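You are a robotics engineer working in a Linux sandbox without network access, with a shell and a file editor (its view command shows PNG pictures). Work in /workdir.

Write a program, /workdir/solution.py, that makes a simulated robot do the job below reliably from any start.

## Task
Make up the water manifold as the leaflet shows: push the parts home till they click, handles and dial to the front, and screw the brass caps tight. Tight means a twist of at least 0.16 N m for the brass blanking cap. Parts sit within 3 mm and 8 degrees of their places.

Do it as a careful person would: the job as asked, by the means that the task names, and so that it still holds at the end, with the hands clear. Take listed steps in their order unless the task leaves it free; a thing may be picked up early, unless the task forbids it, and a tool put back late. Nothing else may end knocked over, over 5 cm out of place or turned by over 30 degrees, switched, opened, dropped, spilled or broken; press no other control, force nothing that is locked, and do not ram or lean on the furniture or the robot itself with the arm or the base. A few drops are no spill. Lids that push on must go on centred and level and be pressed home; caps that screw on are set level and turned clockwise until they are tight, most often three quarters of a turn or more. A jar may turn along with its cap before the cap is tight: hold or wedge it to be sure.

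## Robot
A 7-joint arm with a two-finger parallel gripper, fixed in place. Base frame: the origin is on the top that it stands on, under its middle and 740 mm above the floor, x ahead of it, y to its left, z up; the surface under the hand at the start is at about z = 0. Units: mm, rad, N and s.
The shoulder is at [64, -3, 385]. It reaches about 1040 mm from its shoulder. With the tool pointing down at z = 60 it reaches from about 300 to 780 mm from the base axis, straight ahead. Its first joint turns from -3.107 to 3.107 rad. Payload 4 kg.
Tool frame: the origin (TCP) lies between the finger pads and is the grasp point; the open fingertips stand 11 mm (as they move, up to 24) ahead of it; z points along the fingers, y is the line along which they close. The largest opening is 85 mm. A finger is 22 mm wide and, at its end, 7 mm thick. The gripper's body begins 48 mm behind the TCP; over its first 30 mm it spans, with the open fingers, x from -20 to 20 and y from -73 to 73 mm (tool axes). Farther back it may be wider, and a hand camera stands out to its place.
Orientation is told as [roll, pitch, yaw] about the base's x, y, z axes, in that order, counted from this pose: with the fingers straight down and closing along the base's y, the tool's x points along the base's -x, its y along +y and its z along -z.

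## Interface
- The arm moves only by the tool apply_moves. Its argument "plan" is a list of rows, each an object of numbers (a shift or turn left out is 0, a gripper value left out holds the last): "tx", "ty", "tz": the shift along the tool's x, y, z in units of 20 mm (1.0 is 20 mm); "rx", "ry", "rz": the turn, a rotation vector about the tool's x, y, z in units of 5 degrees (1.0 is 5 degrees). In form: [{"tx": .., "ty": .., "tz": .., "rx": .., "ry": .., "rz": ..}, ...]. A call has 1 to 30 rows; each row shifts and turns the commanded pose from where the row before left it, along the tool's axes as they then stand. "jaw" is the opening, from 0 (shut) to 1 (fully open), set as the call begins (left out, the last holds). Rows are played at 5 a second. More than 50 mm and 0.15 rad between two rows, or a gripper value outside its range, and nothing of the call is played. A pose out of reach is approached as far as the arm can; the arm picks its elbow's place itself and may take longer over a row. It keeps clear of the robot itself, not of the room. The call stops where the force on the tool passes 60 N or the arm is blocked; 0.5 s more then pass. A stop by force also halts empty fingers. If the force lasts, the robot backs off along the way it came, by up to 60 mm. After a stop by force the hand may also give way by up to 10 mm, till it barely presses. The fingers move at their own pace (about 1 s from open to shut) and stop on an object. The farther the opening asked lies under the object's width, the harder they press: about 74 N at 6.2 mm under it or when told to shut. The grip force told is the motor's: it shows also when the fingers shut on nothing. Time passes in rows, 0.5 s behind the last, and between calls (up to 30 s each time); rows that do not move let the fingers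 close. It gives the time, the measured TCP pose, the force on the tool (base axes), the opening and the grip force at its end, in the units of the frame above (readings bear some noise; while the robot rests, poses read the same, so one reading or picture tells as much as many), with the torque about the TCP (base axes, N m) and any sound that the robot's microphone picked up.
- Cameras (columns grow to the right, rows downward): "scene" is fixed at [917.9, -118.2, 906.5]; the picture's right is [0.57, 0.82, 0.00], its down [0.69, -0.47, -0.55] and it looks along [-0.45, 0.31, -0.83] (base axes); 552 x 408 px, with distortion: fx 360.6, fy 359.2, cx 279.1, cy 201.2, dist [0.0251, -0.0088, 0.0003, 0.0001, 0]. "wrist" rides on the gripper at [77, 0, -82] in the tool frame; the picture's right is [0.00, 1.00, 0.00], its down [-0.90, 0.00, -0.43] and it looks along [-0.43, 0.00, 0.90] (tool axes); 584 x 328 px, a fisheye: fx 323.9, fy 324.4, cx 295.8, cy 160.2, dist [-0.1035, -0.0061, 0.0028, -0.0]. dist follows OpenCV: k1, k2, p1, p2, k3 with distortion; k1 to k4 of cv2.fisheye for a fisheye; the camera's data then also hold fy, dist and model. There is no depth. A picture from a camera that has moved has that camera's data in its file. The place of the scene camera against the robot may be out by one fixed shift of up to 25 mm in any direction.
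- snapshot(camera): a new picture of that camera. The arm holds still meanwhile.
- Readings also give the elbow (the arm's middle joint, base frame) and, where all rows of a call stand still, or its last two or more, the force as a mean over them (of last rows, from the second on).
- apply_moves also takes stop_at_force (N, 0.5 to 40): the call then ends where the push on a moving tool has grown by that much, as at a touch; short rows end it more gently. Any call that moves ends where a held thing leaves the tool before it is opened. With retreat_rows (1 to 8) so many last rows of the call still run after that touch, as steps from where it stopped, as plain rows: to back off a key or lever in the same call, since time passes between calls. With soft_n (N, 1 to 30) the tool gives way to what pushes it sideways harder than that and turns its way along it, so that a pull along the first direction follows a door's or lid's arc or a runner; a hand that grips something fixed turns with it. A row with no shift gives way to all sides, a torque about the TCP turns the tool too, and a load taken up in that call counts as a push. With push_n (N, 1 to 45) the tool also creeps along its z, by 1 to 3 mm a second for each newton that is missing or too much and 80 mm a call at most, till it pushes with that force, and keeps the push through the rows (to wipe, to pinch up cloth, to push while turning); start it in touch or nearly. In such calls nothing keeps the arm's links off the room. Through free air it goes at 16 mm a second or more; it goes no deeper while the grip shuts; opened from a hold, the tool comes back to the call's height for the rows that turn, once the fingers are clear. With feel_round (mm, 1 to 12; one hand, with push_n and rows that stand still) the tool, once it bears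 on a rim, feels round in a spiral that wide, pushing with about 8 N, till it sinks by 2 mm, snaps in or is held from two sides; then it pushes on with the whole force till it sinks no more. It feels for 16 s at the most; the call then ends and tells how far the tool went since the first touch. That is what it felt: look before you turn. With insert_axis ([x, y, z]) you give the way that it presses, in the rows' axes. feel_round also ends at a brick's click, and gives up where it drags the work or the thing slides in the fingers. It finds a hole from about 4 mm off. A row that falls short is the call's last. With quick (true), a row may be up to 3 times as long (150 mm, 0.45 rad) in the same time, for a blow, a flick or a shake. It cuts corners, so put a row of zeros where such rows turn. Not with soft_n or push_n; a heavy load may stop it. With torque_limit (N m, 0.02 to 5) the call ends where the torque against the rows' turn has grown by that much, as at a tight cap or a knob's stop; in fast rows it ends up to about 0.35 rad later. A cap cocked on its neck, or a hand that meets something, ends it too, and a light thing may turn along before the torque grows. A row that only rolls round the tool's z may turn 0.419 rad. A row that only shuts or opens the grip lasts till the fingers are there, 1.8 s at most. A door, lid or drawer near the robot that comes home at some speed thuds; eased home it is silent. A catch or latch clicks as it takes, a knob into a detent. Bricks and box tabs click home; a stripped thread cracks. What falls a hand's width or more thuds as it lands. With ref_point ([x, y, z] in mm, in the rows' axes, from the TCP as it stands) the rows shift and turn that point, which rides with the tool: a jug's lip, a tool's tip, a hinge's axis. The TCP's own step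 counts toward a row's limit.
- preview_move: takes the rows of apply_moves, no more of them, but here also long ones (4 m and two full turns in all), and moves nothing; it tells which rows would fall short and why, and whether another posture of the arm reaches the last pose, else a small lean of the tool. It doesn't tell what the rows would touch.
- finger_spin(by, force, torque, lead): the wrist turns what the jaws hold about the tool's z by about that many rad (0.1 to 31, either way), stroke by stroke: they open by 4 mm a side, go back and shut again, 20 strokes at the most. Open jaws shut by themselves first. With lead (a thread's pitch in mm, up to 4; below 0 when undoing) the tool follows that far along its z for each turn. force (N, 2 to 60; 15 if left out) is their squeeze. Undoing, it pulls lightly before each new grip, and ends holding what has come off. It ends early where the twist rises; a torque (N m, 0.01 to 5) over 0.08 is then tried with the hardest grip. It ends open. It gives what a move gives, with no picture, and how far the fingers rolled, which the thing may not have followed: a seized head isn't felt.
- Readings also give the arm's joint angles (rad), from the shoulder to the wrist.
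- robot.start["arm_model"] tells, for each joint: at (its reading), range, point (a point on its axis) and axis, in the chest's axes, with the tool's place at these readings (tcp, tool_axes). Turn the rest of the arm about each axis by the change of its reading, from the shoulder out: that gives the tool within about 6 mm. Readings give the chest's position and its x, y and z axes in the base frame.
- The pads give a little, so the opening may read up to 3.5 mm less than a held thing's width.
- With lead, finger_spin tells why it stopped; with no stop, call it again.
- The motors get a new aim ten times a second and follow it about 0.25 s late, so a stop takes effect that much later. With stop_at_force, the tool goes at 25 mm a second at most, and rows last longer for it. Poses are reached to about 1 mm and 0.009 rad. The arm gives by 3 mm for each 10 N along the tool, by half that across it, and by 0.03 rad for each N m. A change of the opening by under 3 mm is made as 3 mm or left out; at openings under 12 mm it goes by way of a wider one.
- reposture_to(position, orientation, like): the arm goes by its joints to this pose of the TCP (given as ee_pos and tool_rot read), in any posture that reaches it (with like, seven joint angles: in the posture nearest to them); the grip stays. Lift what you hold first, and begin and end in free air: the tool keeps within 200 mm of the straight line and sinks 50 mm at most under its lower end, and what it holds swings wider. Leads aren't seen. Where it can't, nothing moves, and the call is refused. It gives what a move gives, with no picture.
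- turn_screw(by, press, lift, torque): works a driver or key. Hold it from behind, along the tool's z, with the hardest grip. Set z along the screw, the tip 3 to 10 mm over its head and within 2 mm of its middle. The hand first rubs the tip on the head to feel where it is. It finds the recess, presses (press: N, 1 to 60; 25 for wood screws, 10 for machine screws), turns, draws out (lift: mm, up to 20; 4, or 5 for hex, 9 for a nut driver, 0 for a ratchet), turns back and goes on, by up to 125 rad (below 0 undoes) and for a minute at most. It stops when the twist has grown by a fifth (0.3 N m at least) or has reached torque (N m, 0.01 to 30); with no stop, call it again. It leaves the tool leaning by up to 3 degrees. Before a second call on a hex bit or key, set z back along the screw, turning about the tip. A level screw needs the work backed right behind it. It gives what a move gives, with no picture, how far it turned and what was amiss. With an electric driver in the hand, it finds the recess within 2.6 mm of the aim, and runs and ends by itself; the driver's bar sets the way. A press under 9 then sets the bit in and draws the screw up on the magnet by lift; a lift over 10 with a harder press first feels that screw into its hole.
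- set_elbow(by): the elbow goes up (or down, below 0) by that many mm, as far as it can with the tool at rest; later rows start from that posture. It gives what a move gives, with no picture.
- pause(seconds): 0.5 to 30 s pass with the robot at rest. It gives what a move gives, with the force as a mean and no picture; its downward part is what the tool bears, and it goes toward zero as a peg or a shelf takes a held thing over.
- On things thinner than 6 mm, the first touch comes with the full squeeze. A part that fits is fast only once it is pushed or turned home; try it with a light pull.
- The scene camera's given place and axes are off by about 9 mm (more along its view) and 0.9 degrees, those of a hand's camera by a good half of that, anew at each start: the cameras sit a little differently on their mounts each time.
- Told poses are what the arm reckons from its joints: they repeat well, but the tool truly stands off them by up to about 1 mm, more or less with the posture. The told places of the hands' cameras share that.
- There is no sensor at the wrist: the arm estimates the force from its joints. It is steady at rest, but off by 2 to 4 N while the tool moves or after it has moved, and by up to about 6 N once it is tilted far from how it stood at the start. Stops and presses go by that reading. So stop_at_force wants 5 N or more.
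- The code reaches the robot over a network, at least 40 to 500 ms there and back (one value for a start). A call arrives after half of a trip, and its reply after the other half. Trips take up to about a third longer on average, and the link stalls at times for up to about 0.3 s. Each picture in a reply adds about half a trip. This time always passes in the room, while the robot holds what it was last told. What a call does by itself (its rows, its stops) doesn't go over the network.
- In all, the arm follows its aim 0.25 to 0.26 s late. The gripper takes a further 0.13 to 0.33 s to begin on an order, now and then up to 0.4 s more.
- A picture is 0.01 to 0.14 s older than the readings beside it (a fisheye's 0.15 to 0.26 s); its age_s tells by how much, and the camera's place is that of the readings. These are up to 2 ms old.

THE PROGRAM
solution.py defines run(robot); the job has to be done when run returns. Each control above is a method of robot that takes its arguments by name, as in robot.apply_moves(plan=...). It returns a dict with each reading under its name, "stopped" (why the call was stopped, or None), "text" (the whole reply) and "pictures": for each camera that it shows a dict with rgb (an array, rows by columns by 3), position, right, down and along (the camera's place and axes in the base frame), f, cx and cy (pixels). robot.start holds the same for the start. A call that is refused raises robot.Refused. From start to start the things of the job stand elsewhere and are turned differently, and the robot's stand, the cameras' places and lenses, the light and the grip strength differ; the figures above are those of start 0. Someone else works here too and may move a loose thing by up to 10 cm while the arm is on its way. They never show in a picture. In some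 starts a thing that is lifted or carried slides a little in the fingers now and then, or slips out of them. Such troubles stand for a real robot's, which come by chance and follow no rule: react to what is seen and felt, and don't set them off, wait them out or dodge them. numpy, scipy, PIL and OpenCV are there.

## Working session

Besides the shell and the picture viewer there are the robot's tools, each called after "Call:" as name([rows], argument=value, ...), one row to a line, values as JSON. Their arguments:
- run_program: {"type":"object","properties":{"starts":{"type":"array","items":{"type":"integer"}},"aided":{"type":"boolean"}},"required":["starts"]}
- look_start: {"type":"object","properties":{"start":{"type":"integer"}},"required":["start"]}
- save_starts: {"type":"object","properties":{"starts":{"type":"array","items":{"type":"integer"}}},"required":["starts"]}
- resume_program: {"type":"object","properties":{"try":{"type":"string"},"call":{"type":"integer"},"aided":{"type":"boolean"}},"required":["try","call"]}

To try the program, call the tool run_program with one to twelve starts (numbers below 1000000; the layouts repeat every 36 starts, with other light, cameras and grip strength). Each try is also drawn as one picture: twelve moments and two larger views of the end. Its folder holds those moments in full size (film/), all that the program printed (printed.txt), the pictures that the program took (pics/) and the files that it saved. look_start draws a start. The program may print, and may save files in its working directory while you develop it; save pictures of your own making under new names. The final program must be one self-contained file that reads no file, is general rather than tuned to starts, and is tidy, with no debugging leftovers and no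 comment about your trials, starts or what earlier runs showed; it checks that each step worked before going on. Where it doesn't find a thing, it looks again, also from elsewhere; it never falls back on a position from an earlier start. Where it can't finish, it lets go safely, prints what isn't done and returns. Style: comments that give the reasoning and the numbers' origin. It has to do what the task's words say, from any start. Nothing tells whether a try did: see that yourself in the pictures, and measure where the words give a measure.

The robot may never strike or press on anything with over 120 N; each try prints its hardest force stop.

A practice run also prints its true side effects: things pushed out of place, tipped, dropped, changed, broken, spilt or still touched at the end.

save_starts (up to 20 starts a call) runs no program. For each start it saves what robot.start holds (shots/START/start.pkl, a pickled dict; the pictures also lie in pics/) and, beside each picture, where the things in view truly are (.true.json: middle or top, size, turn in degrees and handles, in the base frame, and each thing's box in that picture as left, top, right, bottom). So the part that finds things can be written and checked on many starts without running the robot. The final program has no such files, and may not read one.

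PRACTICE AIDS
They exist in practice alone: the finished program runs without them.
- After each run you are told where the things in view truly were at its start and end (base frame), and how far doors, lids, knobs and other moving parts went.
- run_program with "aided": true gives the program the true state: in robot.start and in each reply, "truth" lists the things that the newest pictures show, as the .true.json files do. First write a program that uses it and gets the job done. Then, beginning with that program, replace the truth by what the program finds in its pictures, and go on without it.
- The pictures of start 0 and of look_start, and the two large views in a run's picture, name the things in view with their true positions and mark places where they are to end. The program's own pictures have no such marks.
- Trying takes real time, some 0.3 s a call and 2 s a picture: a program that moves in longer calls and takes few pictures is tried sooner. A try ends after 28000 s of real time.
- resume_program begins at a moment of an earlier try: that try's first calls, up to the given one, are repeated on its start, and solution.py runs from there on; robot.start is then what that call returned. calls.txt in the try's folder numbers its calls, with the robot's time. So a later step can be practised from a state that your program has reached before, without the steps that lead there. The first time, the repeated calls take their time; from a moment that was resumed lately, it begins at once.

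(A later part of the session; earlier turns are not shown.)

```bash
cd /workdir; cat src/s3b_scene.py
```

```text
# ---------------------------------------------------------------------------- finding things

# Least matches with which a thing counts as seen.  Things that are really there score about twice
# as much; paint spots, shadows and the bench's edge may match in colour, but not in their edges.
LEAST_SCORE, LEAST_COLOUR, LEAST_EDGE = 0.5, 0.25, 0.36
CLOSE = 220             # distance for a close look, at which a pixel is 0.7 mm


class Scene:
    """Where the things are, as far as the pictures have shown."""

    def __init__(self, robot, parts):
        self.parts = parts
        self.manifold, self.rack, self.walls, self.leaflet = manifold(), rack(), walls(), leaflet()
        self.fixtures = [stand(), self.manifold, self.rack, self.leaflet]
        self.arm = Arm(robot, self.obstacles)
        self.camera = Camera(self.arm)
        self.mirages = []           # (part, place) where a far look showed what a close one did not

    def known(self, but=None):
        return [t for t in self.fixtures + self.parts if t.pose is not None and t is not but]

    def missing(self):
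        return [part for part in self.parts if part.pose is None]

    def obstacles(self):
        if self.leaflet.pose is None:
            return self.known() + [floor_space(290)] + [self.walls] * (self.walls.pose is not None)
        return self.known() + [self.walls] + [floor_space(100)] * bool(self.missing() and self.arm.load is None)

    def on_manifold(self, point):
        return carry(self.manifold.pose, np.array([point], float))[0]

    def holes(self):
        return carry(self.manifold.pose, np.array(RACK_HOLES))

    def ground(self, point):
        """The height of the wood under a point: the bench, the board or the rack."""
        eye = carry(np.linalg.inv(self.manifold.pose), point[None])[0] * [1, 1, 0] + 100 * Z
        return 100 - min(100, *(thing.solids[-1].entry(eye, -Z[None])[0] for thing in (self.manifold, self.rack)))

    def proposals(self, thing, chart):
        """Poses worth trying for a thing, each with a bias for the likelier ones."""
        rests = list(thing.rests.values()) if isinstance(thing, Part) else [np.eye(4)]
        found = [(score, 0.15 * (rest is rests[0]), pose) for rest in rests for score, pose in chart.search(thing, rest)]
        found.sort(key=lambda item: -item[0] - item[1])
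        found = [item[1:] for item in found[:4] if item[0] > max(LEAST_SCORE, found[0][0] - 0.35)]
        if isinstance(thing, Part):
            found = [(bias, shift(Z * self.ground((pose @ thing.bounds.pose)[:3, 3])) @ pose) for bias, pose in found]
        if thing.kind == "gauge":
            found += [(0, pose @ turn(Z * np.pi)) for _, pose in found]
        if thing.kind == "pipe":
            found += [(0.15, shift(hole)) for hole in self.holes() if chart.covers(hole)]
        if thing.pose is not None:
            found.append((0.25, thing.pose))
        return found

    def identify(self, thing, chart):
        """Gives the thing the pose that the chart's views bear out best, or None.  Tells whether it has one."""
        results, others = [], self.known(but=thing)
        for bias, thing.pose in self.proposals(thing, chart):
            taken = gaps([t for t in others if isinstance(t, Part)], thing.middle[None], 5)[0] < 3
            if taken or any(t is thing and np.linalg.norm(place - thing.middle) < 30 for t, place in self.mirages):
                continue
            views = [view for view in chart.views if view.shows(thing.middle[None], others)[0]] or chart.views
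            views = sorted(views, key=lambda view: np.linalg.norm(view.eye - thing.middle))[:3]
            reach = 2 * chart.step
            colour, edge = refine(thing, views, others, (reach, reach, 0, 0.15), finest=reach / 20)
            if colour > LEAST_COLOUR and edge > LEAST_EDGE:
                results.append((colour + edge + bias, thing.pose))
        thing.pose = max(results, key=lambda result: result[0])[1] if results else None
        return thing.pose is not None

    def survey(self):
        """Finds everything, from high above at first, and calibrates the camera on the way."""
        views = self.find_manifold()
        self.find_leaflet(views)
        for _ in range(2):
            close = []
            for spin in (0, -1.7, 1.7):
                upright = from_polar(to_polar(self.manifold.pose @ DOWN)[0], 400, 0, 0, 0, spin)
                close.append(self.camera.look(self.on_manifold(PORT_MOUTH * Z), 240, (upright @ self.camera.in_tool)[:3, 2], spin))
            if calibrate(self.camera, self.manifold, close, views) < 0.7:
                break
        else:
            raise Trouble("the ports do not show where they should, so the camera is not calibrated")
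        self.rack.pose = self.walls.pose = self.manifold.pose
        refine(self.leaflet, views + close, self.known(but=self.leaflet), (24, 24, 0, 0.08), finest=1)
        # Only a slanting look tells the long pipes from the short ones.
        views.append(self.look_aslant(self.rack.middle + 40 * Z, 300, self.manifold.pose[:3, 1]))
        self.find_parts(views + close)

    def look_aslant(self, target, distance, line, slant=0.5):
        """Looks down along a level line, from the side away from the robot."""
        return self.camera.look(target, distance, unit(-Z - slant * line * np.sign(line @ (target - SHOULDER))))

    def find_manifold(self):
        views = []
        # The walls are not known yet, but there is room straight ahead and where the arm stands now.
        for bearing in to_polar(self.arm.pose)[0] * np.array([0, 0.5, 1]):
            # Upright, the camera looks back at the near half of the bench; leaning, at the far half.
            for reach, lean in ((400, 0), (330, -28 * DEG)):
                self.arm.go(from_polar(bearing, reach, 420, 0, lean, 0), OPEN)
                views.append(self.camera.shoot())
            self.camera.learn_wood(views)
            if self.identify(self.manifold, Chart(views, self.known(), np.eye(4), ((-100, -750), (950, 750)), 8)):
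                break
        else:
            raise Trouble("the manifold is not to be seen")
        # Only the small blue inlet tells its two ends apart, which wants a nearer look.
        views.append(self.camera.look(self.on_manifold(PORT_MOUTH * Z), 400))
        results = []
        for self.manifold.pose in (self.manifold.pose, self.manifold.pose @ turn(Z * np.pi)):
            results.append((refine(self.manifold, views, [], (16, 16, 0, 0.05), finest=1)[0], self.manifold.pose))
        self.manifold.pose = self.rack.pose = self.walls.pose = max(results, key=lambda result: result[0])[1]
        return views

    def find_leaflet(self, views):
        """The leaflet stands behind the manifold.  It is the only tall thing, and it is easily pushed over."""
        for x in (0, -250, 250):
            try:
                views.append(self.camera.look(self.on_manifold((x, 230, 90)), 520))
            except NoWay:
                continue
            if self.identify(self.leaflet, Chart(views, self.known(), self.manifold.pose, ((-600, -100), (600, 600)), 12)):
                return
        raise Trouble("the leaflet is not to be seen")

    def measure_leaflet(self):
        """The leaflet is light, so a part that has fallen or been pushed against it may have shifted it."""
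        views = []
        for end in carry(self.leaflet.pose, lattice((-120, 120), [0], [140])):
            with contextlib.suppress(NoWay):
                views.append(self.camera.look(end, 520))
        refine(self.leaflet, views, self.known(but=self.leaflet), (24, 24, 0, 0.08), finest=1)

    def find_parts(self, views, near=None):
        """Takes pictures of the bench, beginning near a point, until no part is missing."""
        near = self.manifold.middle if near is None else near
        self.spot_parts(views)
        for distance in (480, 300):
            cells = carry(self.manifold.pose, lattice(*(np.arange(a, b, 30) for a, b in list(zip(*BENCH))[:2]), [22]))
            behind_card = ~in_sight(cells, self.leaflet.middle + 900 * Z, [self.leaflet])
            cells = cells[(gaps(self.known(), cells, 9) > 8) & ~behind_card]
            while self.missing():
                for view in views:
                    range_, drop = np.linalg.norm(cells - view.eye, axis=1), view.eye[2] - 22
                    seen = view.shows(cells, self.known(), rim=20) & (range_ < 1.4 * distance) & (range_ < 1.4 * drop)
                    cells = cells[~seen]
                if not len(cells):
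                    break
                around = np.linalg.norm(cells[:, None] - cells, axis=-1) < distance / 3
                best = np.argmax(around.sum(1) ** 0.5 - np.linalg.norm(cells - near, axis=1) / 40)
                target, cells = cells[around[best]].mean(0), cells[np.linalg.norm(cells - cells[best], axis=1) > 65]
                try:
                    views = [self.camera.look(target, distance)]
                except NoWay:
                    continue
                self.check_others(views[0])
                self.spot_parts(views)
        if self.missing():
            raise Trouble("not to be seen: " + ", ".join(part.name for part in self.missing()))

    def spot_parts(self, views):
        if not views:
            return
        chart = Chart(views, self.known(), self.manifold.pose, BENCH, 3.5)
        # A part that would also fit a piece of another one is sought after that one.
        order = ("valve", "coupler", "gauge", "cap", "pipe")
        for part in sorted(self.missing(), key=lambda part: (order.index(part.kind), -part.length)):
            if self.identify(part, chart):
                chart.cover(part)

    def bears_out(self, part, view):
        """False where the view shows the part's place well, and the part is not there."""
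        seen = Thing(part.name, part.solids, part.pose)
        others = self.known(but=part)
        sketch = Sketch(seen, view, others)
        if sketch.share < 0.6 or sketch.area < 80:
            return True
        return sum(refine(seen, [view], others, (5, 5, 0, 0), finest=1.5)) > 0.2

    def check_others(self, view, but=None):
        """A loose part that a view does not bear out has been moved, and counts as missing."""
        for part in self.parts:
            if part is not but and part.pose is not None and not part.seated and not self.bears_out(part, view):
                part.pose = None

    def inspect(self, part):
        """Measures a loose part from close by.  Parts that have left their places are found anew."""
        self.mirages = []
        for _ in range(4):
            near = self.arm.pose[:3, 3]
            if self.missing() or self.leaflet.gap(carry(part.pose, part.skin), 15).min() < 15:
                self.measure_leaflet()
            if self.missing():
                self.find_parts([], near)
            middle, views = part.middle, self.look_closely(part)
            for view in views:
                self.check_others(view, but=part)
            if not self.missing() and np.linalg.norm(part.middle - middle) < 40:
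                if self.leans(part) or not self.lies_plainly(part):
                    self.measure_from_sides(part, views)
                if part.kind == "cap":
                    self.tell_cap_end(part, views)
                return
            self.find_parts(views, middle)
        raise Trouble(f"a close look does not bear out the {part.name}")

    def chart_round(self, part, middle, views):
        return Chart(views, self.known(but=part), shift(middle * [1, 1, 0]), ((-90, -90), (90, 90)), 3)

    def look_closely(self, part):
        """Takes close views of a part until they bear it out.  If they do not, it counts as missing."""
        pose, middle, views = part.pose, part.middle, []
        standing_pipe = part.kind == "pipe" and is_upright(pose)
        line = self.manifold.pose[:3, 1] if standing_pipe else unit(np.cross(Z, middle - SHOULDER))
        for slant in (0.5, 0, -0.5) if standing_pipe else (0, 0.5, -0.5):
            part.pose = pose
            with contextlib.suppress(NoWay):
                views.append(self.look_aslant(middle, CLOSE, line, slant))
                # A cap's outline hardly tells from one side how it lies.
                if len(views) > (part.kind == "cap") and self.identify(part, self.chart_round(part, middle, views)):
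                    return views
        part.pose = None
        self.mirages.append((part, middle))
        return views

    def leans(self, part):
        """Whether a part touches something else, and so may not rest as it would on the bare bench."""
        standing_pipe = part.kind == "pipe" and is_upright(part.pose)
        return not standing_pipe and gaps(self.known(but=part), carry(part.pose, part.skin), 3).min() < 1.5

    def lies_plainly(self, part):
        """Whether one look is enough to tell the part's height, slant and front."""
        if part.kind == "pipe" and is_upright(part.pose):
            return np.linalg.norm(self.holes() - part.pose[:3, 3], axis=1).min() < 5
        # From above the gauge's faces look alike when it is on edge, and so do a valve's slants on its lever.
        return not {"gauge": abs(part.pose[2, 0]) < 0.5, "valve": abs(part.pose[2, 0]) > 0.5}.get(part.kind)

    def side_looks(self, part, line):
        """Close views of a part from both ends of a level line; each is only taken when it is asked for."""
        for side in (-0.8, 0.8):
            with contextlib.suppress(NoWay):
                yield self.camera.look(part.middle, CLOSE, unit(side * unit(line * [1, 1, 0]) - Z))

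    def measure_from_sides(self, part, views):
        """Finds what does not show from above: a part's way of resting, or its height and slant where it leans."""
        upright, others, first, results = is_upright(part.pose), self.known(but=part), part.pose, []
        views = views + list(self.side_looks(part, first[:3, 0] if upright else np.cross(Z, first[:3, 2])))
        chart, part.pose = self.chart_round(part, part.middle, views), None
        if self.identify(part, chart) and not self.leans(part):
            print("  sides", part.name, part.middle.round(1), part.pose[:3, 2].round(2), part.pose[:3, 0].round(2))
            return
        poses = [first] + [first @ turn(Z * np.pi)] * (part.kind == "gauge")
        for pose, (rise, reach) in itertools.product(poses, [(0, (4, 4, 4, 0.08)), (18, (12, 12, 20, 0.16))]):
            part.pose = shift(Z * rise) @ pose
            match = refine(part, views, others, reach, finest=0.3, slant=0 if is_upright(pose) else reach[2] / 40)
            results.append((sum(match), part.pose))
        part.pose = max(results, key=lambda result: result[0])[1]
        print("  sides", part.name, [(float(round(r, 2)), (q - poses[0])[:3, 3].round(1).tolist(), float(q[2, 2].round(2))) for r, q in results], part.middle.round(1))

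    def tell_cap_end(self, cap, views):
        """A cap has the same outline either way round, but its top is smooth and its mouth is not.

        Seen aslant, a smooth fit leaves under 3 % of the brightness on the top and over 7 % in the mouth.
        """
        disc = lattice(*[spaced(-11, 11, 1)] * 2, [0])
        disc = disc[np.linalg.norm(disc, axis=1) < 11]
        x, y, _ = disc.T
        smooth, upright, doubt = np.c_[x ** 0, x, y, x * x, x * y, y * y], is_upright(cap.pose), 0
        for view in itertools.chain(views, self.side_looks(cap, cap.pose[:3, 0 if upright else 2])):
            for end, outwards in ((0, -1), (cap.length, 1)):
                points = carry(cap.pose, disc + Z * end)
                facing = outwards * cap.pose[:3, 2] @ unit(view.eye - cap.middle)
                if 0.45 < facing < 0.94 and view.shows(points, self.known(but=cap)).all():
                    light = view.sample(cv2.GaussianBlur(log_colours(view.rgb)[..., 0], (0, 0), 0.7), points)
                    rough = np.std(light - smooth @ np.linalg.lstsq(smooth, light, rcond=None)[0])
                    print(f"  cap end {upright} {end} facing {facing:.2f} rough {rough:.3f}")
                    doubt += outwards * np.log(max(rough, 0.02) / 0.045)
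            if upright and abs(doubt) > 0.6:
                break
        if doubt > 0:
            cap.pose = cap.pose @ upside_down(cap.length)

    def looks_at_seat(self, part, from_above):
        """Sets of views of a seated part; each is only taken when it is asked for."""
        for slants in [(0,)] * from_above + [(-0.6, 0.6), (-0.9, 0, 0.9)]:
            yield [self.camera.look(part.middle, CLOSE, unit(s * self.manifold.pose[:3, 1] - Z)) for s in slants]

    def measure_depth(self, cap):
        """How far a seated cap has gone down its thread.  One that is not there counts as lost."""
        for views in self.looks_at_seat(cap, from_above=False):
            cap.pose = shift(-Z * CAP_TRAVEL / 2) @ cap.seat
            colour, edge = refine(cap, views, self.known(but=cap), (3, 3, 10, 0))
            print(f"  cap at {(cap.pose - cap.seat)[:3, 3].round(1)} colour {colour:.2f} edge {edge:.2f}")
            if colour > LEAST_COLOUR and edge > LEAST_EDGE:
                cap.pose[:2, 3] = cap.seat[:2, 3]
                return cap.seat[2, 3] - cap.pose[2, 3]
        cap.pose, cap.seated = None, False
        raise Trouble("the cap does not show on its valve")

    def measure_front(self, part):
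        """How far a seated valve or gauge is turned from the front.  One that is not there counts as lost."""
        # From straight above a valve's lever shows best, unless a cap hides it; the gauge's faces do not show.
        capped = any(other.base is part and other.seated for other in self.parts)
        for views in self.looks_at_seat(part, from_above=part.kind == "valve" and not capped):
            mark, body = Thing("mark", part.solids[-2:]), Thing("body", part.solids[:-2], part.seat)
            others, results = self.known(but=part) + [body], []
            for angle in range(0, 360, 12):
                mark.pose = part.seat @ turn(Z * angle * DEG)
                sketches = [Sketch(mark, view, others) for view in views]
                results.append((sum(s.colour_match(mark.pose) + s.edge_match(mark.pose) for s in sketches), mark.pose))
            mark.pose = max(results, key=lambda result: result[0])[1]
            colour, edge = refine(mark, views, others, (4, 4, 0, 0.3), finest=0.05)
            angle = difference(part.seat, mark.pose)[1][2]
            print(f"  front {part.name}: {angle / DEG:.1f} colour {colour:.2f} edge {edge:.2f}")
            if colour > LEAST_COLOUR and edge > LEAST_EDGE:
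                part.pose = part.seat @ turn(Z * angle)
                return angle
        part.pose, part.seated = None, False
        raise Trouble(f"the {part.name} does not show on its seat")
```

```bash
cd /workdir; cat src/s4_plan.py; cat t77.py; cat src/d_wrap.py
```

```text
# ---------------------------------------------------------------------------- holds and places

HOVER = 90              # the hand waits this far behind a hold, where the camera sees the part well
ABOVE = 45              # a carried part stops this far above its place, clear of any socket's rim
BENCH_GAP = 2           # left between the fingertips and the bench
TOUCH = 7               # a push that is surely a touch: the force reading drifts by up to 4 N
FIRM = 54               # above the firmest push fit (45 N) and below the arm's own stop (60 N)
PUSH = 40               # how far a part is pushed out of a tight spot at one go
STROKE = 90 * DEG       # the jaws then feel a cap's axis from two sides, at a stroke's two ends


class Hold:
    """A tool pose that grips a part; part_pose is the part's pose, maybe taken end for end."""

    def __init__(self, tool, part_pose, width, cost=0):
        self.tool, self.part_pose, self.width, self.cost = tool, part_pose, width, cost
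        self.opening = None
        self.lifted = shift(Z * 30) @ tool

    @property
    def hover(self):
        return self.tool @ shift(-Z * HOVER)

    def tool_for(self, part_pose):
        return part_pose @ np.linalg.inv(self.part_pose) @ self.tool


def leaning_tools(closing, lean):
    """Both tool orientations that close along a direction and lean about it."""
    level = unit(np.cross(closing, Z))
    z = np.cross(closing, level) * np.cos(lean) - level * np.sin(lean)
    return [frame((0, 0, 0), z, np.cross(side * closing, z)) for side in (1, -1)]


def upright_holds(part, pose):
    """Holds from above on a part that stands on one of its ends."""
    width, depth = part.top_hold
    upside_down = pose[2, 2] < 0
    if upside_down and part.kind == "valve":
        width, depth = 27, 11
    top = carry(pose, np.array([Z * (0 if upside_down else part.length)]))[0]
    sides = [(bearing * DEG, width, 0) for bearing in range(0, 180, 15)]
    if part.kind == "gauge":
        # It is held by its two faces, or else by its rim.
        sides = [(yaw_of(pose), width, 0), (yaw_of(pose) + np.pi / 2, 50, 0.5)]
    for (bearing, width, cost), lean in itertools.product(sides, np.arange(-60, 61, 15) * DEG):
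        for tool in leaning_tools(heading(bearing), lean):
            tip = top + (tool[:3, 2] - Z) * depth / 2
            tip[2] = max(tip[2], top[2] - part.length + BENCH_GAP + 1 + 11 * abs(np.sin(lean)))
            yield Hold(shift(tip) @ tool @ shift(-Z * fingertip(width)), pose, width, cost + abs(lean) * 3)


def pinch(part, pose, middle, closing, width, leans, cost=0, deep=True):
    """Holds round a point of a lying part.  The fingertips go down to what it lies on, or only 4 mm past the point."""
    ground = max(carry(pose, part.skin)[:, 2].min(), 0) + BENCH_GAP + 4 * (part.kind == "cap")
    if part.kind == "valve":
        # Deeper down the jaws would meet the lever of a valve that lies on it.
        ground = max(ground, middle[2] - 14)
    for lean in np.array(leans) * DEG:
        for tool in leaning_tools(closing, lean):
            # With the pads' ends at the point, their lowest corner would stand this far above the ground.
            room = middle[2] - 11 * abs(tool[2, 0]) - (width / 2 + 13) * abs(closing[2]) - ground
            down = unit(closing * closing[2] - Z)
            tip = middle + 11 * (tool[:3, 2] - down * (down @ tool[:3, 2]))
            tip += down * (room / -down[2] if deep else 4 - 11 * abs(np.sin(lean)))
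            if deep or room > 4 - 11 * abs(np.sin(lean)):
                yield Hold(shift(tip) @ tool @ shift(-Z * fingertip(width)), pose, width,
                           cost + 4 * max(0, abs(lean) - 50 * DEG))


def lying_holds(part, pose, loose):
    """Holds on a lying part.  Leaning towards its upper end lets the hand stand it up."""
    axis = pose[:3, 2]
    across = unit(np.cross(Z, axis))
    places = [(pose[:3, 3] + axis * along + across * offset * np.sign(across @ pose[:3, 0]), width, offset)
              for along, width, offset in part.pinches]
    on_rim = part.kind == "gauge" and abs(pose[2, 0]) < 0.5
    if on_rim:
        places[0] = places[0][0], part.top_hold[0], 0
    if part.kind == "valve" and abs(pose[2, 0]) > 0.5:
        # A lever that is not at the side is no use for the grip.
        del places[0]
    yield from pinch(part, pose, places[0][0], across, places[0][1], range(-60, 61, 5))
    if not loose:
        return
    # What lies against a fixture may still be had near one end, by a shallow grip, by a hand that
    # tilts so that one finger stays above the fixture, or from end to end.
    leans = range(-60, 61, 15)
    for i, (middle, width, _) in enumerate(places):
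        is_round = width < 40 and not (on_rim and i == 0)
        for tilt in (0, -12, 12, -24, 24) if is_round else (0,):
            closing = turn(axis * tilt * DEG)[:3, :3] @ across
            cost = 0.3 + 0.4 * i + abs(tilt) / 20
            yield from pinch(part, pose, middle, closing, width, leans, cost + 0.5, deep=False)
            if i and not tilt:
                yield from pinch(part, pose, middle, closing, width, leans, cost)
    if part.kind == "gauge" and not on_rim:
        for angle in (-50, -25, 25, 50):
            yield from pinch(part, pose, places[0][0], turn(Z * angle * DEG)[:3, :3] @ across, 50, leans, 0.5)
    elif part.length < 70:
        for side, deep in itertools.product((0, -6, 6), (True, False)):
            middle = pose[:3, 3] + axis * part.length / 2 + across * side
            yield from pinch(part, pose, middle, axis, part.length, leans, 1 + abs(side) / 10 + 0.5 * (not deep), deep)


def holds(part, pose, loose=False):
    """The holds in which the jaws square a part up for fitting; loose ones only serve to move it."""
    if is_upright(pose):
        return list(upright_holds(part, pose))
    ends = [pose, pose @ upside_down(part.length)] if part.reversible else [pose]
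    return [hold for end in ends for hold in lying_holds(part, end, loose)]


class Planner:
    """Chooses how to hold a part and where to take it."""

    def __init__(self, arm):
        self.arm = arm
        self.tried = []             # tool poses of the present step's earlier tries

    def cost(self, tool):
        """The arm's strain at a pose; a new try prefers other poses than those that have failed."""
        like = [difference(tool, other) for other in self.tried]
        return strain(tool) + 2 * sum(np.linalg.norm(move) < 25 and np.linalg.norm(spin) < 0.3 for move, spin in like)

    def is_free(self, tools, opening, part, margin):
        lowest = carry(np.array(tools), hand_points(opening))[..., 2].min()
        return lowest > BENCH_GAP - 1 and self.arm.clearance(tools, opening, ignore=[part], limit=margin).min() >= margin

    def free_holds(self, part, candidates, margin):
        """The holds that the hand can come down to and lift from, with cost and opening, cheapest first."""
        found = []
        for hold in candidates:
            hold.cost += max(self.cost(hold.tool), strain(hold.hover), strain(shift(Z * 40) @ hold.tool))
            way = [hold.tool @ shift(-Z * back) for back in (0, 20, 45, HOVER)]
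            for extra, cost in ((20, 0), (11, 1), (7, 2)):
                hold.opening = min(hold.width + extra, OPEN)
                if (hold.cost < np.inf and self.is_free(way[:1], hold.opening, part, margin)
                        and self.is_free(way[1:], hold.opening, part, margin)):
                    if not self.is_free([shift(Z * up) @ hold.tool for up in (20, 45, 70)], hold.opening, part, margin):
                        # Under the robot's plate, say, the only way out is the way in.
                        hold.lifted, cost = hold.hover, cost + 3
                    hold.cost += cost
                    found.append(hold)
                    break
        return sorted(found, key=lambda hold: hold.cost)

    def placings(self, part, hold, poses, margin):
        """Of (cost, pose) pairs those to which the hold can bring the part, with the arm's cost added."""
        options = []
        for cost, placed in poses:
            tool = hold.tool_for(placed)
            spin = to_polar(tool)[5]
            cost += self.cost(tool) + 4 * max(0, lean_of(tool) - 45 * DEG)
            options.append((cost + 0.25 * abs(spin - to_polar(hold.tool)[5]) + 0.3 * abs(spin), placed))
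        for cost, placed in sorted(options, key=lambda option: option[0]):
            way = [shift(Z * up) @ hold.tool_for(placed) for up in (1, 15, 35, 60)]
            if cost < np.inf and self.is_free(way, min(hold.width + 12, OPEN), part, margin):
                yield cost, placed

    def rehearse(self, part, hold, places, start):
        """The first of the places that the arm can go through with, and its state there; or None."""
        arm, way_in_and_out = self.arm, straight(hold.hover, hold.tool, 30) + straight(hold.tool, hold.lifted, 30)
        try:
            gripping = arm.joints.track(arm.plan(*start, hold.hover, hold.opening)[2], way_in_and_out)
        except NoWay:
            return None
        load = carry(np.linalg.inv(hold.tool) @ hold.part_pose, part.skin)
        for placed in places if gripping is not None else ():
            above = shift(Z * ABOVE) @ hold.tool_for(placed)
            try:
                angles = arm.plan(hold.lifted, gripping, above, hold.width, load, ignore=[part])[2]
            except NoWay:
                continue
            if arm.joints.track(angles, [hold.tool_for(placed)]) is not None:
                return placed, (above, angles)
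        return None

    def fitting(self, part, pose, seat, start, margin):
        """A hold on the part at this pose, and the pose in which that puts it on its seat; or None."""
        # With more lean than this the hand would lie on the manifold.
        candidates = [h for h in holds(part, pose) if lean_of(h.tool_for(seat)) < 71 * DEG]
        turns = [((part.has_front and angle != 0) * (0.8 + abs(angle) / 180), seat @ turn(Z * angle * DEG))
                 for angle in range(-180, 180, 15)]
        options = []
        for hold in self.free_holds(part, candidates, margin)[:24]:
            places = list(itertools.islice(self.placings(part, hold, turns, margin), 7))[::3]
            if places:
                options.append((hold.cost + places[0][0], hold, [placed for _, placed in places]))
        for _, hold, places in sorted(options, key=lambda option: option[0])[:8]:
            result = self.rehearse(part, hold, places, start)
            if result:
                return hold, result[0]
        return None

    def spots(self, part, bench):
        """Places round the manifold with room for a part and for the hand, the handiest first."""
        points = carry(bench, lattice(np.arange(-440, 450, 40), np.arange(-240, 250, 40), [20]))
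        room = gaps([t for t in self.arm.obstacles() if t is not part], points, 130)
        radius = np.hypot(*(points - SHOULDER)[:, :2].T)
        cost = np.abs(radius - 520) / 100 + (130 - room) / 30 + np.linalg.norm(points - part.middle, axis=1) / 500
        chosen = []
        for i in np.argsort(cost):
            if room[i] > 55 and all(np.linalg.norm(points[i] - other) > 100 for other in chosen):
                chosen.append(points[i])
        return [point * [1, 1, 0] for point in chosen[:6]]

    def resting(self, part, seat, bench, start, margin):
        """A hold and a place on the bench from which the part can then be fitted; or None."""
        def rests(hold):
            """The ways of resting that leave the jaws as level as they were, and the hand above the bench."""
            tools = [(hold.tool_for(rest), rest) for rest in part.handy]
            return [rest for tool, rest in tools if abs(tool[2, 1]) < abs(hold.tool[2, 1]) + 0.2 and lean_of(tool) < 61 * DEG]

        candidates = self.free_holds(part, [h for h in holds(part, part.pose, loose=True) if rests(h)], margin)
        for spot, hold in itertools.product(self.spots(part, bench), candidates[:4] + candidates[4:40:6]):
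            poses = [shift(spot) @ turn(Z * yaw * DEG) @ rest for rest in rests(hold) for yaw in range(0, 360, 30)]
            # The next hold is easiest with the part's upper end towards the robot.
            poses = [(1 + placed[:3, 2] @ unit(spot - SHOULDER * [1, 1, 0]), placed) for placed in poses]
            for _, placed in itertools.islice(self.placings(part, hold, poses, 8), 3):
                result = self.rehearse(part, hold, [placed], start)
                if result and self.fitting(part, placed, seat, result[1], 7):
                    return hold, placed
        return None

    def pushing(self, part):
        """For a part that no hold fits, the poses between which the shut fingertips push it into the open; or None."""
        things, skin = [t for t in self.arm.obstacles() if t is not part], carry(part.pose, part.skin)
        ways = []
        for way in map(heading, np.arctan2(*part.pose[1::-1, 2]) + np.arange(0, 360, 20) * DEG):
            rooms = gaps(things, skin + 2 * Z + np.linspace(0, PUSH, 5)[:, None, None] * way, 30)
            if rooms.min() > rooms[0].min() - 1.5:
                radius = np.hypot(*(part.middle + PUSH * way - SHOULDER)[:2])
                ways.append((abs(radius - 520) / 15 - rooms[-1].mean(), way))
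        leans = [np.eye(4)] + [turn(heading(a * DEG) * lean * DEG) for lean in (20, 35, 50) for a in range(0, 360, 45)]
        tips = hand_points(0)[hand_points(0)[:, 2] > 0] - fingertip(0) * Z
        for _, way in sorted(ways, key=lambda option: option[0]):
            rear, options = skin[skin @ way < (skin @ way).min() + 4], []
            for lean, spin, side in itertools.product(leans, range(4), (0, -7, 7)):
                tool = lean @ frame((0, 0, 0), -Z, way) @ turn(Z * spin * np.pi / 2)
                tip = rear.mean(0) + side * np.cross(Z, way) - 19 * way
                tip[2] = max(rear[:, 2].min() - 8, skin[:, 2].min(), 0) + 3.5 - carry(tool, tips)[:, 2].min()
                tool = shift(tip) @ tool @ shift(-Z * fingertip(0))
                options.append((self.cost(tool) + lean_of(tool) + abs(side) / 10, tool))
            for cost, tool in sorted(options, key=lambda option: option[0]):
                path = straight(tool, shift((PUSH + 10) * way) @ tool, 12)
                if (cost < np.inf and self.is_free(path + [shift(Z * 30) @ path[-1]], 0, part, 2)
                        and self.is_free([shift(Z * up) @ tool for up in (0, 15, 30)], 0, None, 2) and strain(path[-1]) < np.inf):
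                    return tool, path[-1]
        return None

    def pressing(self, part):
        """The tool pose in which the shut fingertips rest on a seated part's upper end."""
        top, options = carry(part.pose, part.length * Z[None])[0], []
        # Close to the robot the hand has to lean.  It then pushes with the long outer edge of one
        # fingertip, and that edge has to lie across the gauge's round head.
        for yaw in (90, 270) if part.kind == "gauge" else range(0, 360, 15):
            for lean in np.arange(-30, 31, 10) * DEG:
                tool = (shift(top) @ turn(Z * (yaw_of(part.pose) + yaw * DEG)) @ DOWN @ turn(X * lean)
                        @ shift([0, -7 * np.sign(lean), -fingertip(0)]))
                spin = to_polar(tool)[5]
                cost = max(self.cost(tool), strain(shift(-Z * FIRM * SPRING) @ tool)) + 4 * abs(lean)
                options.append((cost + 0.3 * abs(spin) + 0.3 * abs(spin - to_polar(self.arm.pose)[5]), tool))
        for cost, tool in sorted(options, key=lambda option: option[0]):
            if cost < np.inf and self.is_free([tool, shift(Z * 30) @ tool], 0, part, 5):
                return tool
        raise NoWay(f"the hand cannot get on top of the {part.name}")

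    def turning(self, part, angle):
        """A hold on a seated part, and the tool poses that turn it by the angle, or by as much of it as they can."""
        holds = [h for h in upright_holds(part, part.pose) if lean_of(h.tool) < 31 * DEG]
        holds = self.free_holds(part, holds, 4)
        for share in (1, 0.5, 0.25):
            steps = np.sign(angle) * spaced(0, abs(share * angle), 0.12)[1:]
            # Seen from above the tool's spin runs clockwise.
            for hold in sorted(holds, key=lambda h: h.cost + abs(to_polar(h.tool)[5] - share * angle / 2)):
                path = [hold.tool_for(part.pose @ turn(Z * step)) for step in steps]
                if (abs(to_polar(hold.tool)[5] - share * angle) < 2.6 and max(map(strain, path)) < np.inf
                        and self.is_free(path, hold.opening, part, 4)):
                    return hold, path
        raise NoWay(f"the hand cannot turn the {part.name}")

    def screwing(self, cap):
        """An upright hold at which a stroke begins; it is deep enough for all of the cap's way down."""
        options, width = [], cap.top_hold[0]
        for yaw in range(0, 360, 15):
            tool = shift(Z * (fingertip(width) - 2.5)) @ cap.seat @ turn(Z * yaw * DEG) @ DOWN
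            # The last joint is kept away from its ends, where the others would have to help it.
            options.append((self.cost(tool) + abs(to_polar(tool)[5] + STROKE / 2), Hold(tool, cap.seat, width)))
        for cost, hold in sorted(options, key=lambda option: option[0]):
            hold.opening = width + 10
            way = [shift(Z * 30) @ hold.tool] + [hold.tool @ turn(Z * a) for a in spaced(0, STROKE, 0.3)]
            if cost < np.inf and self.arm.clearance(way, hold.opening, ignore=[cap, cap.base]).min() > 3:
                return hold
        raise NoWay("the hand cannot get on top of the cap")
# differential in-hand measures against the truth
from dev import *
from multiprocessing import Pool
def moved(thing,a,b,tool_a):
    """rows by which the edges within the part's picture have moved from view a to view b"""
    inside=(1-a.uncovered(Thing('x',[s for s in thing.solids],thing.pose),2))*a.usable
    ys,xs=np.nonzero(inside>0.5)
    def feat(v):
        e=edge_tensor(v.rgb); n=0.004+e[...,0]+e[...,2]
        return np.dstack([(e[...,0]-e[...,2])/n,2*e[...,1]/n])
    A,B=feat(a),feat(b); sh=np.arange(-40,41); sc=[]
    for s in sh:
        y=(ys+s).clip(0,327); u,w=A[ys,xs],B[y,xs]; sc.append((u*w).sum()/np.sqrt((u*u).sum()*(w*w).sum()))
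    k=int(np.argmax(sc)); px=np.linalg.norm(thing.middle-a.eye)/a.camera.focus[1]
    return -sh[k]*px,sc[k],sc[40]
def one(run):
    d,cam,views,world=replay(run); K=kit(); R=[]; prev=None
    for i,s in enumerate(d['shots']):
        h=s.get('held')
        if not h: continue
        p=K[h['k']]; tool=h['tool']; P=tool@h['in_hand']; mid=(P@p.bounds.pose)[:3,3]
        c=min([(np.linalg.norm(np.array(t['centre'])-mid),k) for k,t in enumerate(s['truth'] or [])] or [(99,0)])
        across=np.cross(tool[:3,1],unit(mid-views[i].eye))
        e=across@(np.array(s['truth'][c[1]]['centre'])-mid) if c[0]<25 else np.nan
        t=Thing(p.name,p.solids,P); sk=Sketch(t,views[i],[])
        offs=np.arange(-16,16.1,0.4); f=offs[np.argmax(sk.match(np.array([shift(across*o)@P for o in offs])))]
        views[i].__dict__.pop('evidence',None)
        if h['tag']=='lifted': prev=(e,f,i,t,tool); continue
        m=moved(prev[3],views[prev[2]],views[i],prev[4])
        R.append((p.kind,run[-3:],i,prev[0],e,prev[1],f,e-prev[0],f-prev[1],*m))
    return R
if __name__=='__main__':
    R=sum(Pool(2).map(one,[f.split('/')[-2] for f in sorted(glob.glob('/workdir/runs/062*/data.pkl'))]),[])
    for r in sorted(R,key=lambda r:r[:2]):
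        if r[0]=='cap' or abs(r[7])>1.2 or abs(r[8])>2 or abs(r[9])>1.2 or abs(r[4])>2: print('%-7s %s %3d true %5.1f %5.1f fit %5.1f %5.1f | diff true %5.1f fit %5.1f img %5.1f (%.2f %.2f)'%r)
    print(len(R))


# ---- dev only: logging
import time, traceback, pickle
class Proxy:
    def __init__(s, robot):
        s.r=robot; s.Refused=robot.Refused; s.start=robot.start; s.n=0; s.shots=[]; s.last=robot.start; s.log=open('log.txt','w'); s.truth=None
    def __getattr__(s,name):
        f=getattr(s.r,name)
        def g(**k):
            s.n+=1; rep=f(**k)
            if name=='snapshot':
                p=dict(rep['pictures']['wrist']); p['png']=cv2.imencode('.png',np.asarray(p.pop('rgb'))[:,:,::-1])[1]
                who=[f.name for f in traceback.extract_stack()[:-1] if f.name not in('shoot','look','g','persist','run','mount','<module>','_run','inner')]
                s.shots.append(dict(label='/'.join(who[-2:]),pic=p,width=s.last['gripper_width'],truth=rep.get('truth'),n=s.n)); s.truth=rep.get('truth')
                s.log.write('#%d snapshot %d %s\n'%(s.n,len(s.shots)-1,s.shots[-1]['label']))
            elif 'ee_pos' in rep:
                s.last=rep; o={a:b for a,b in k.items() if a!='plan'}
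                s.log.write('#%d %.1f %s%s %s p=%s F=%s w=%.1f q=%s %s %s\n'%(s.n,rep['t'],name,len(k['plan']) if 'plan' in k else '',o or '',rep['ee_pos'],rep['ft_force'],rep['gripper_width'],np.round(rep['joint angles'],1).tolist(),rep.get('heard') or '',rep['stopped'] or ('OUT OF REACH' if 'out of reach' in rep['text'] else '')))
            s.log.flush()
            return rep
        return g
_print=print; RESUMED=False
def run(robot):
    global print
    rb=Proxy(robot); job=Job(rb); short=[]
    def print(*a):
        m=' '.join(map(str,a)); rb.log.write('>> '+m+'\n')
        if not m.startswith(' ') or 'press' in m and RESUMED: _print('#%d'%rb.n,m[:250])
    poses=[]
    shoot=job.camera.shoot
    def logged():
        v=shoot(); poses.append([(t.name,t.pose,getattr(t,'seated',0)) for t in job.scene.fixtures+job.parts]); return v
    job.camera.shoot=logged
    try:
        job.run(); print('DONE t=%.0f cpu=%.0f pics=%d'%(rb.last['t'],time.process_time(),len(rb.shots)))
    except Trouble:
        print('not done:',', '.join(p.name for p in job.parts if p not in job.done))
    except Exception:
        _print(traceback.format_exc()[-900:])
    finally:
        pickle.dump(dict(shots=rb.shots,poses=poses,mount=job.camera.mount,in_tool=job.camera.in_tool,wood=job.camera.wood,start={k:v for k,v in rb.start.items() if k!='pictures'}),open('data.pkl','wb'))
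```

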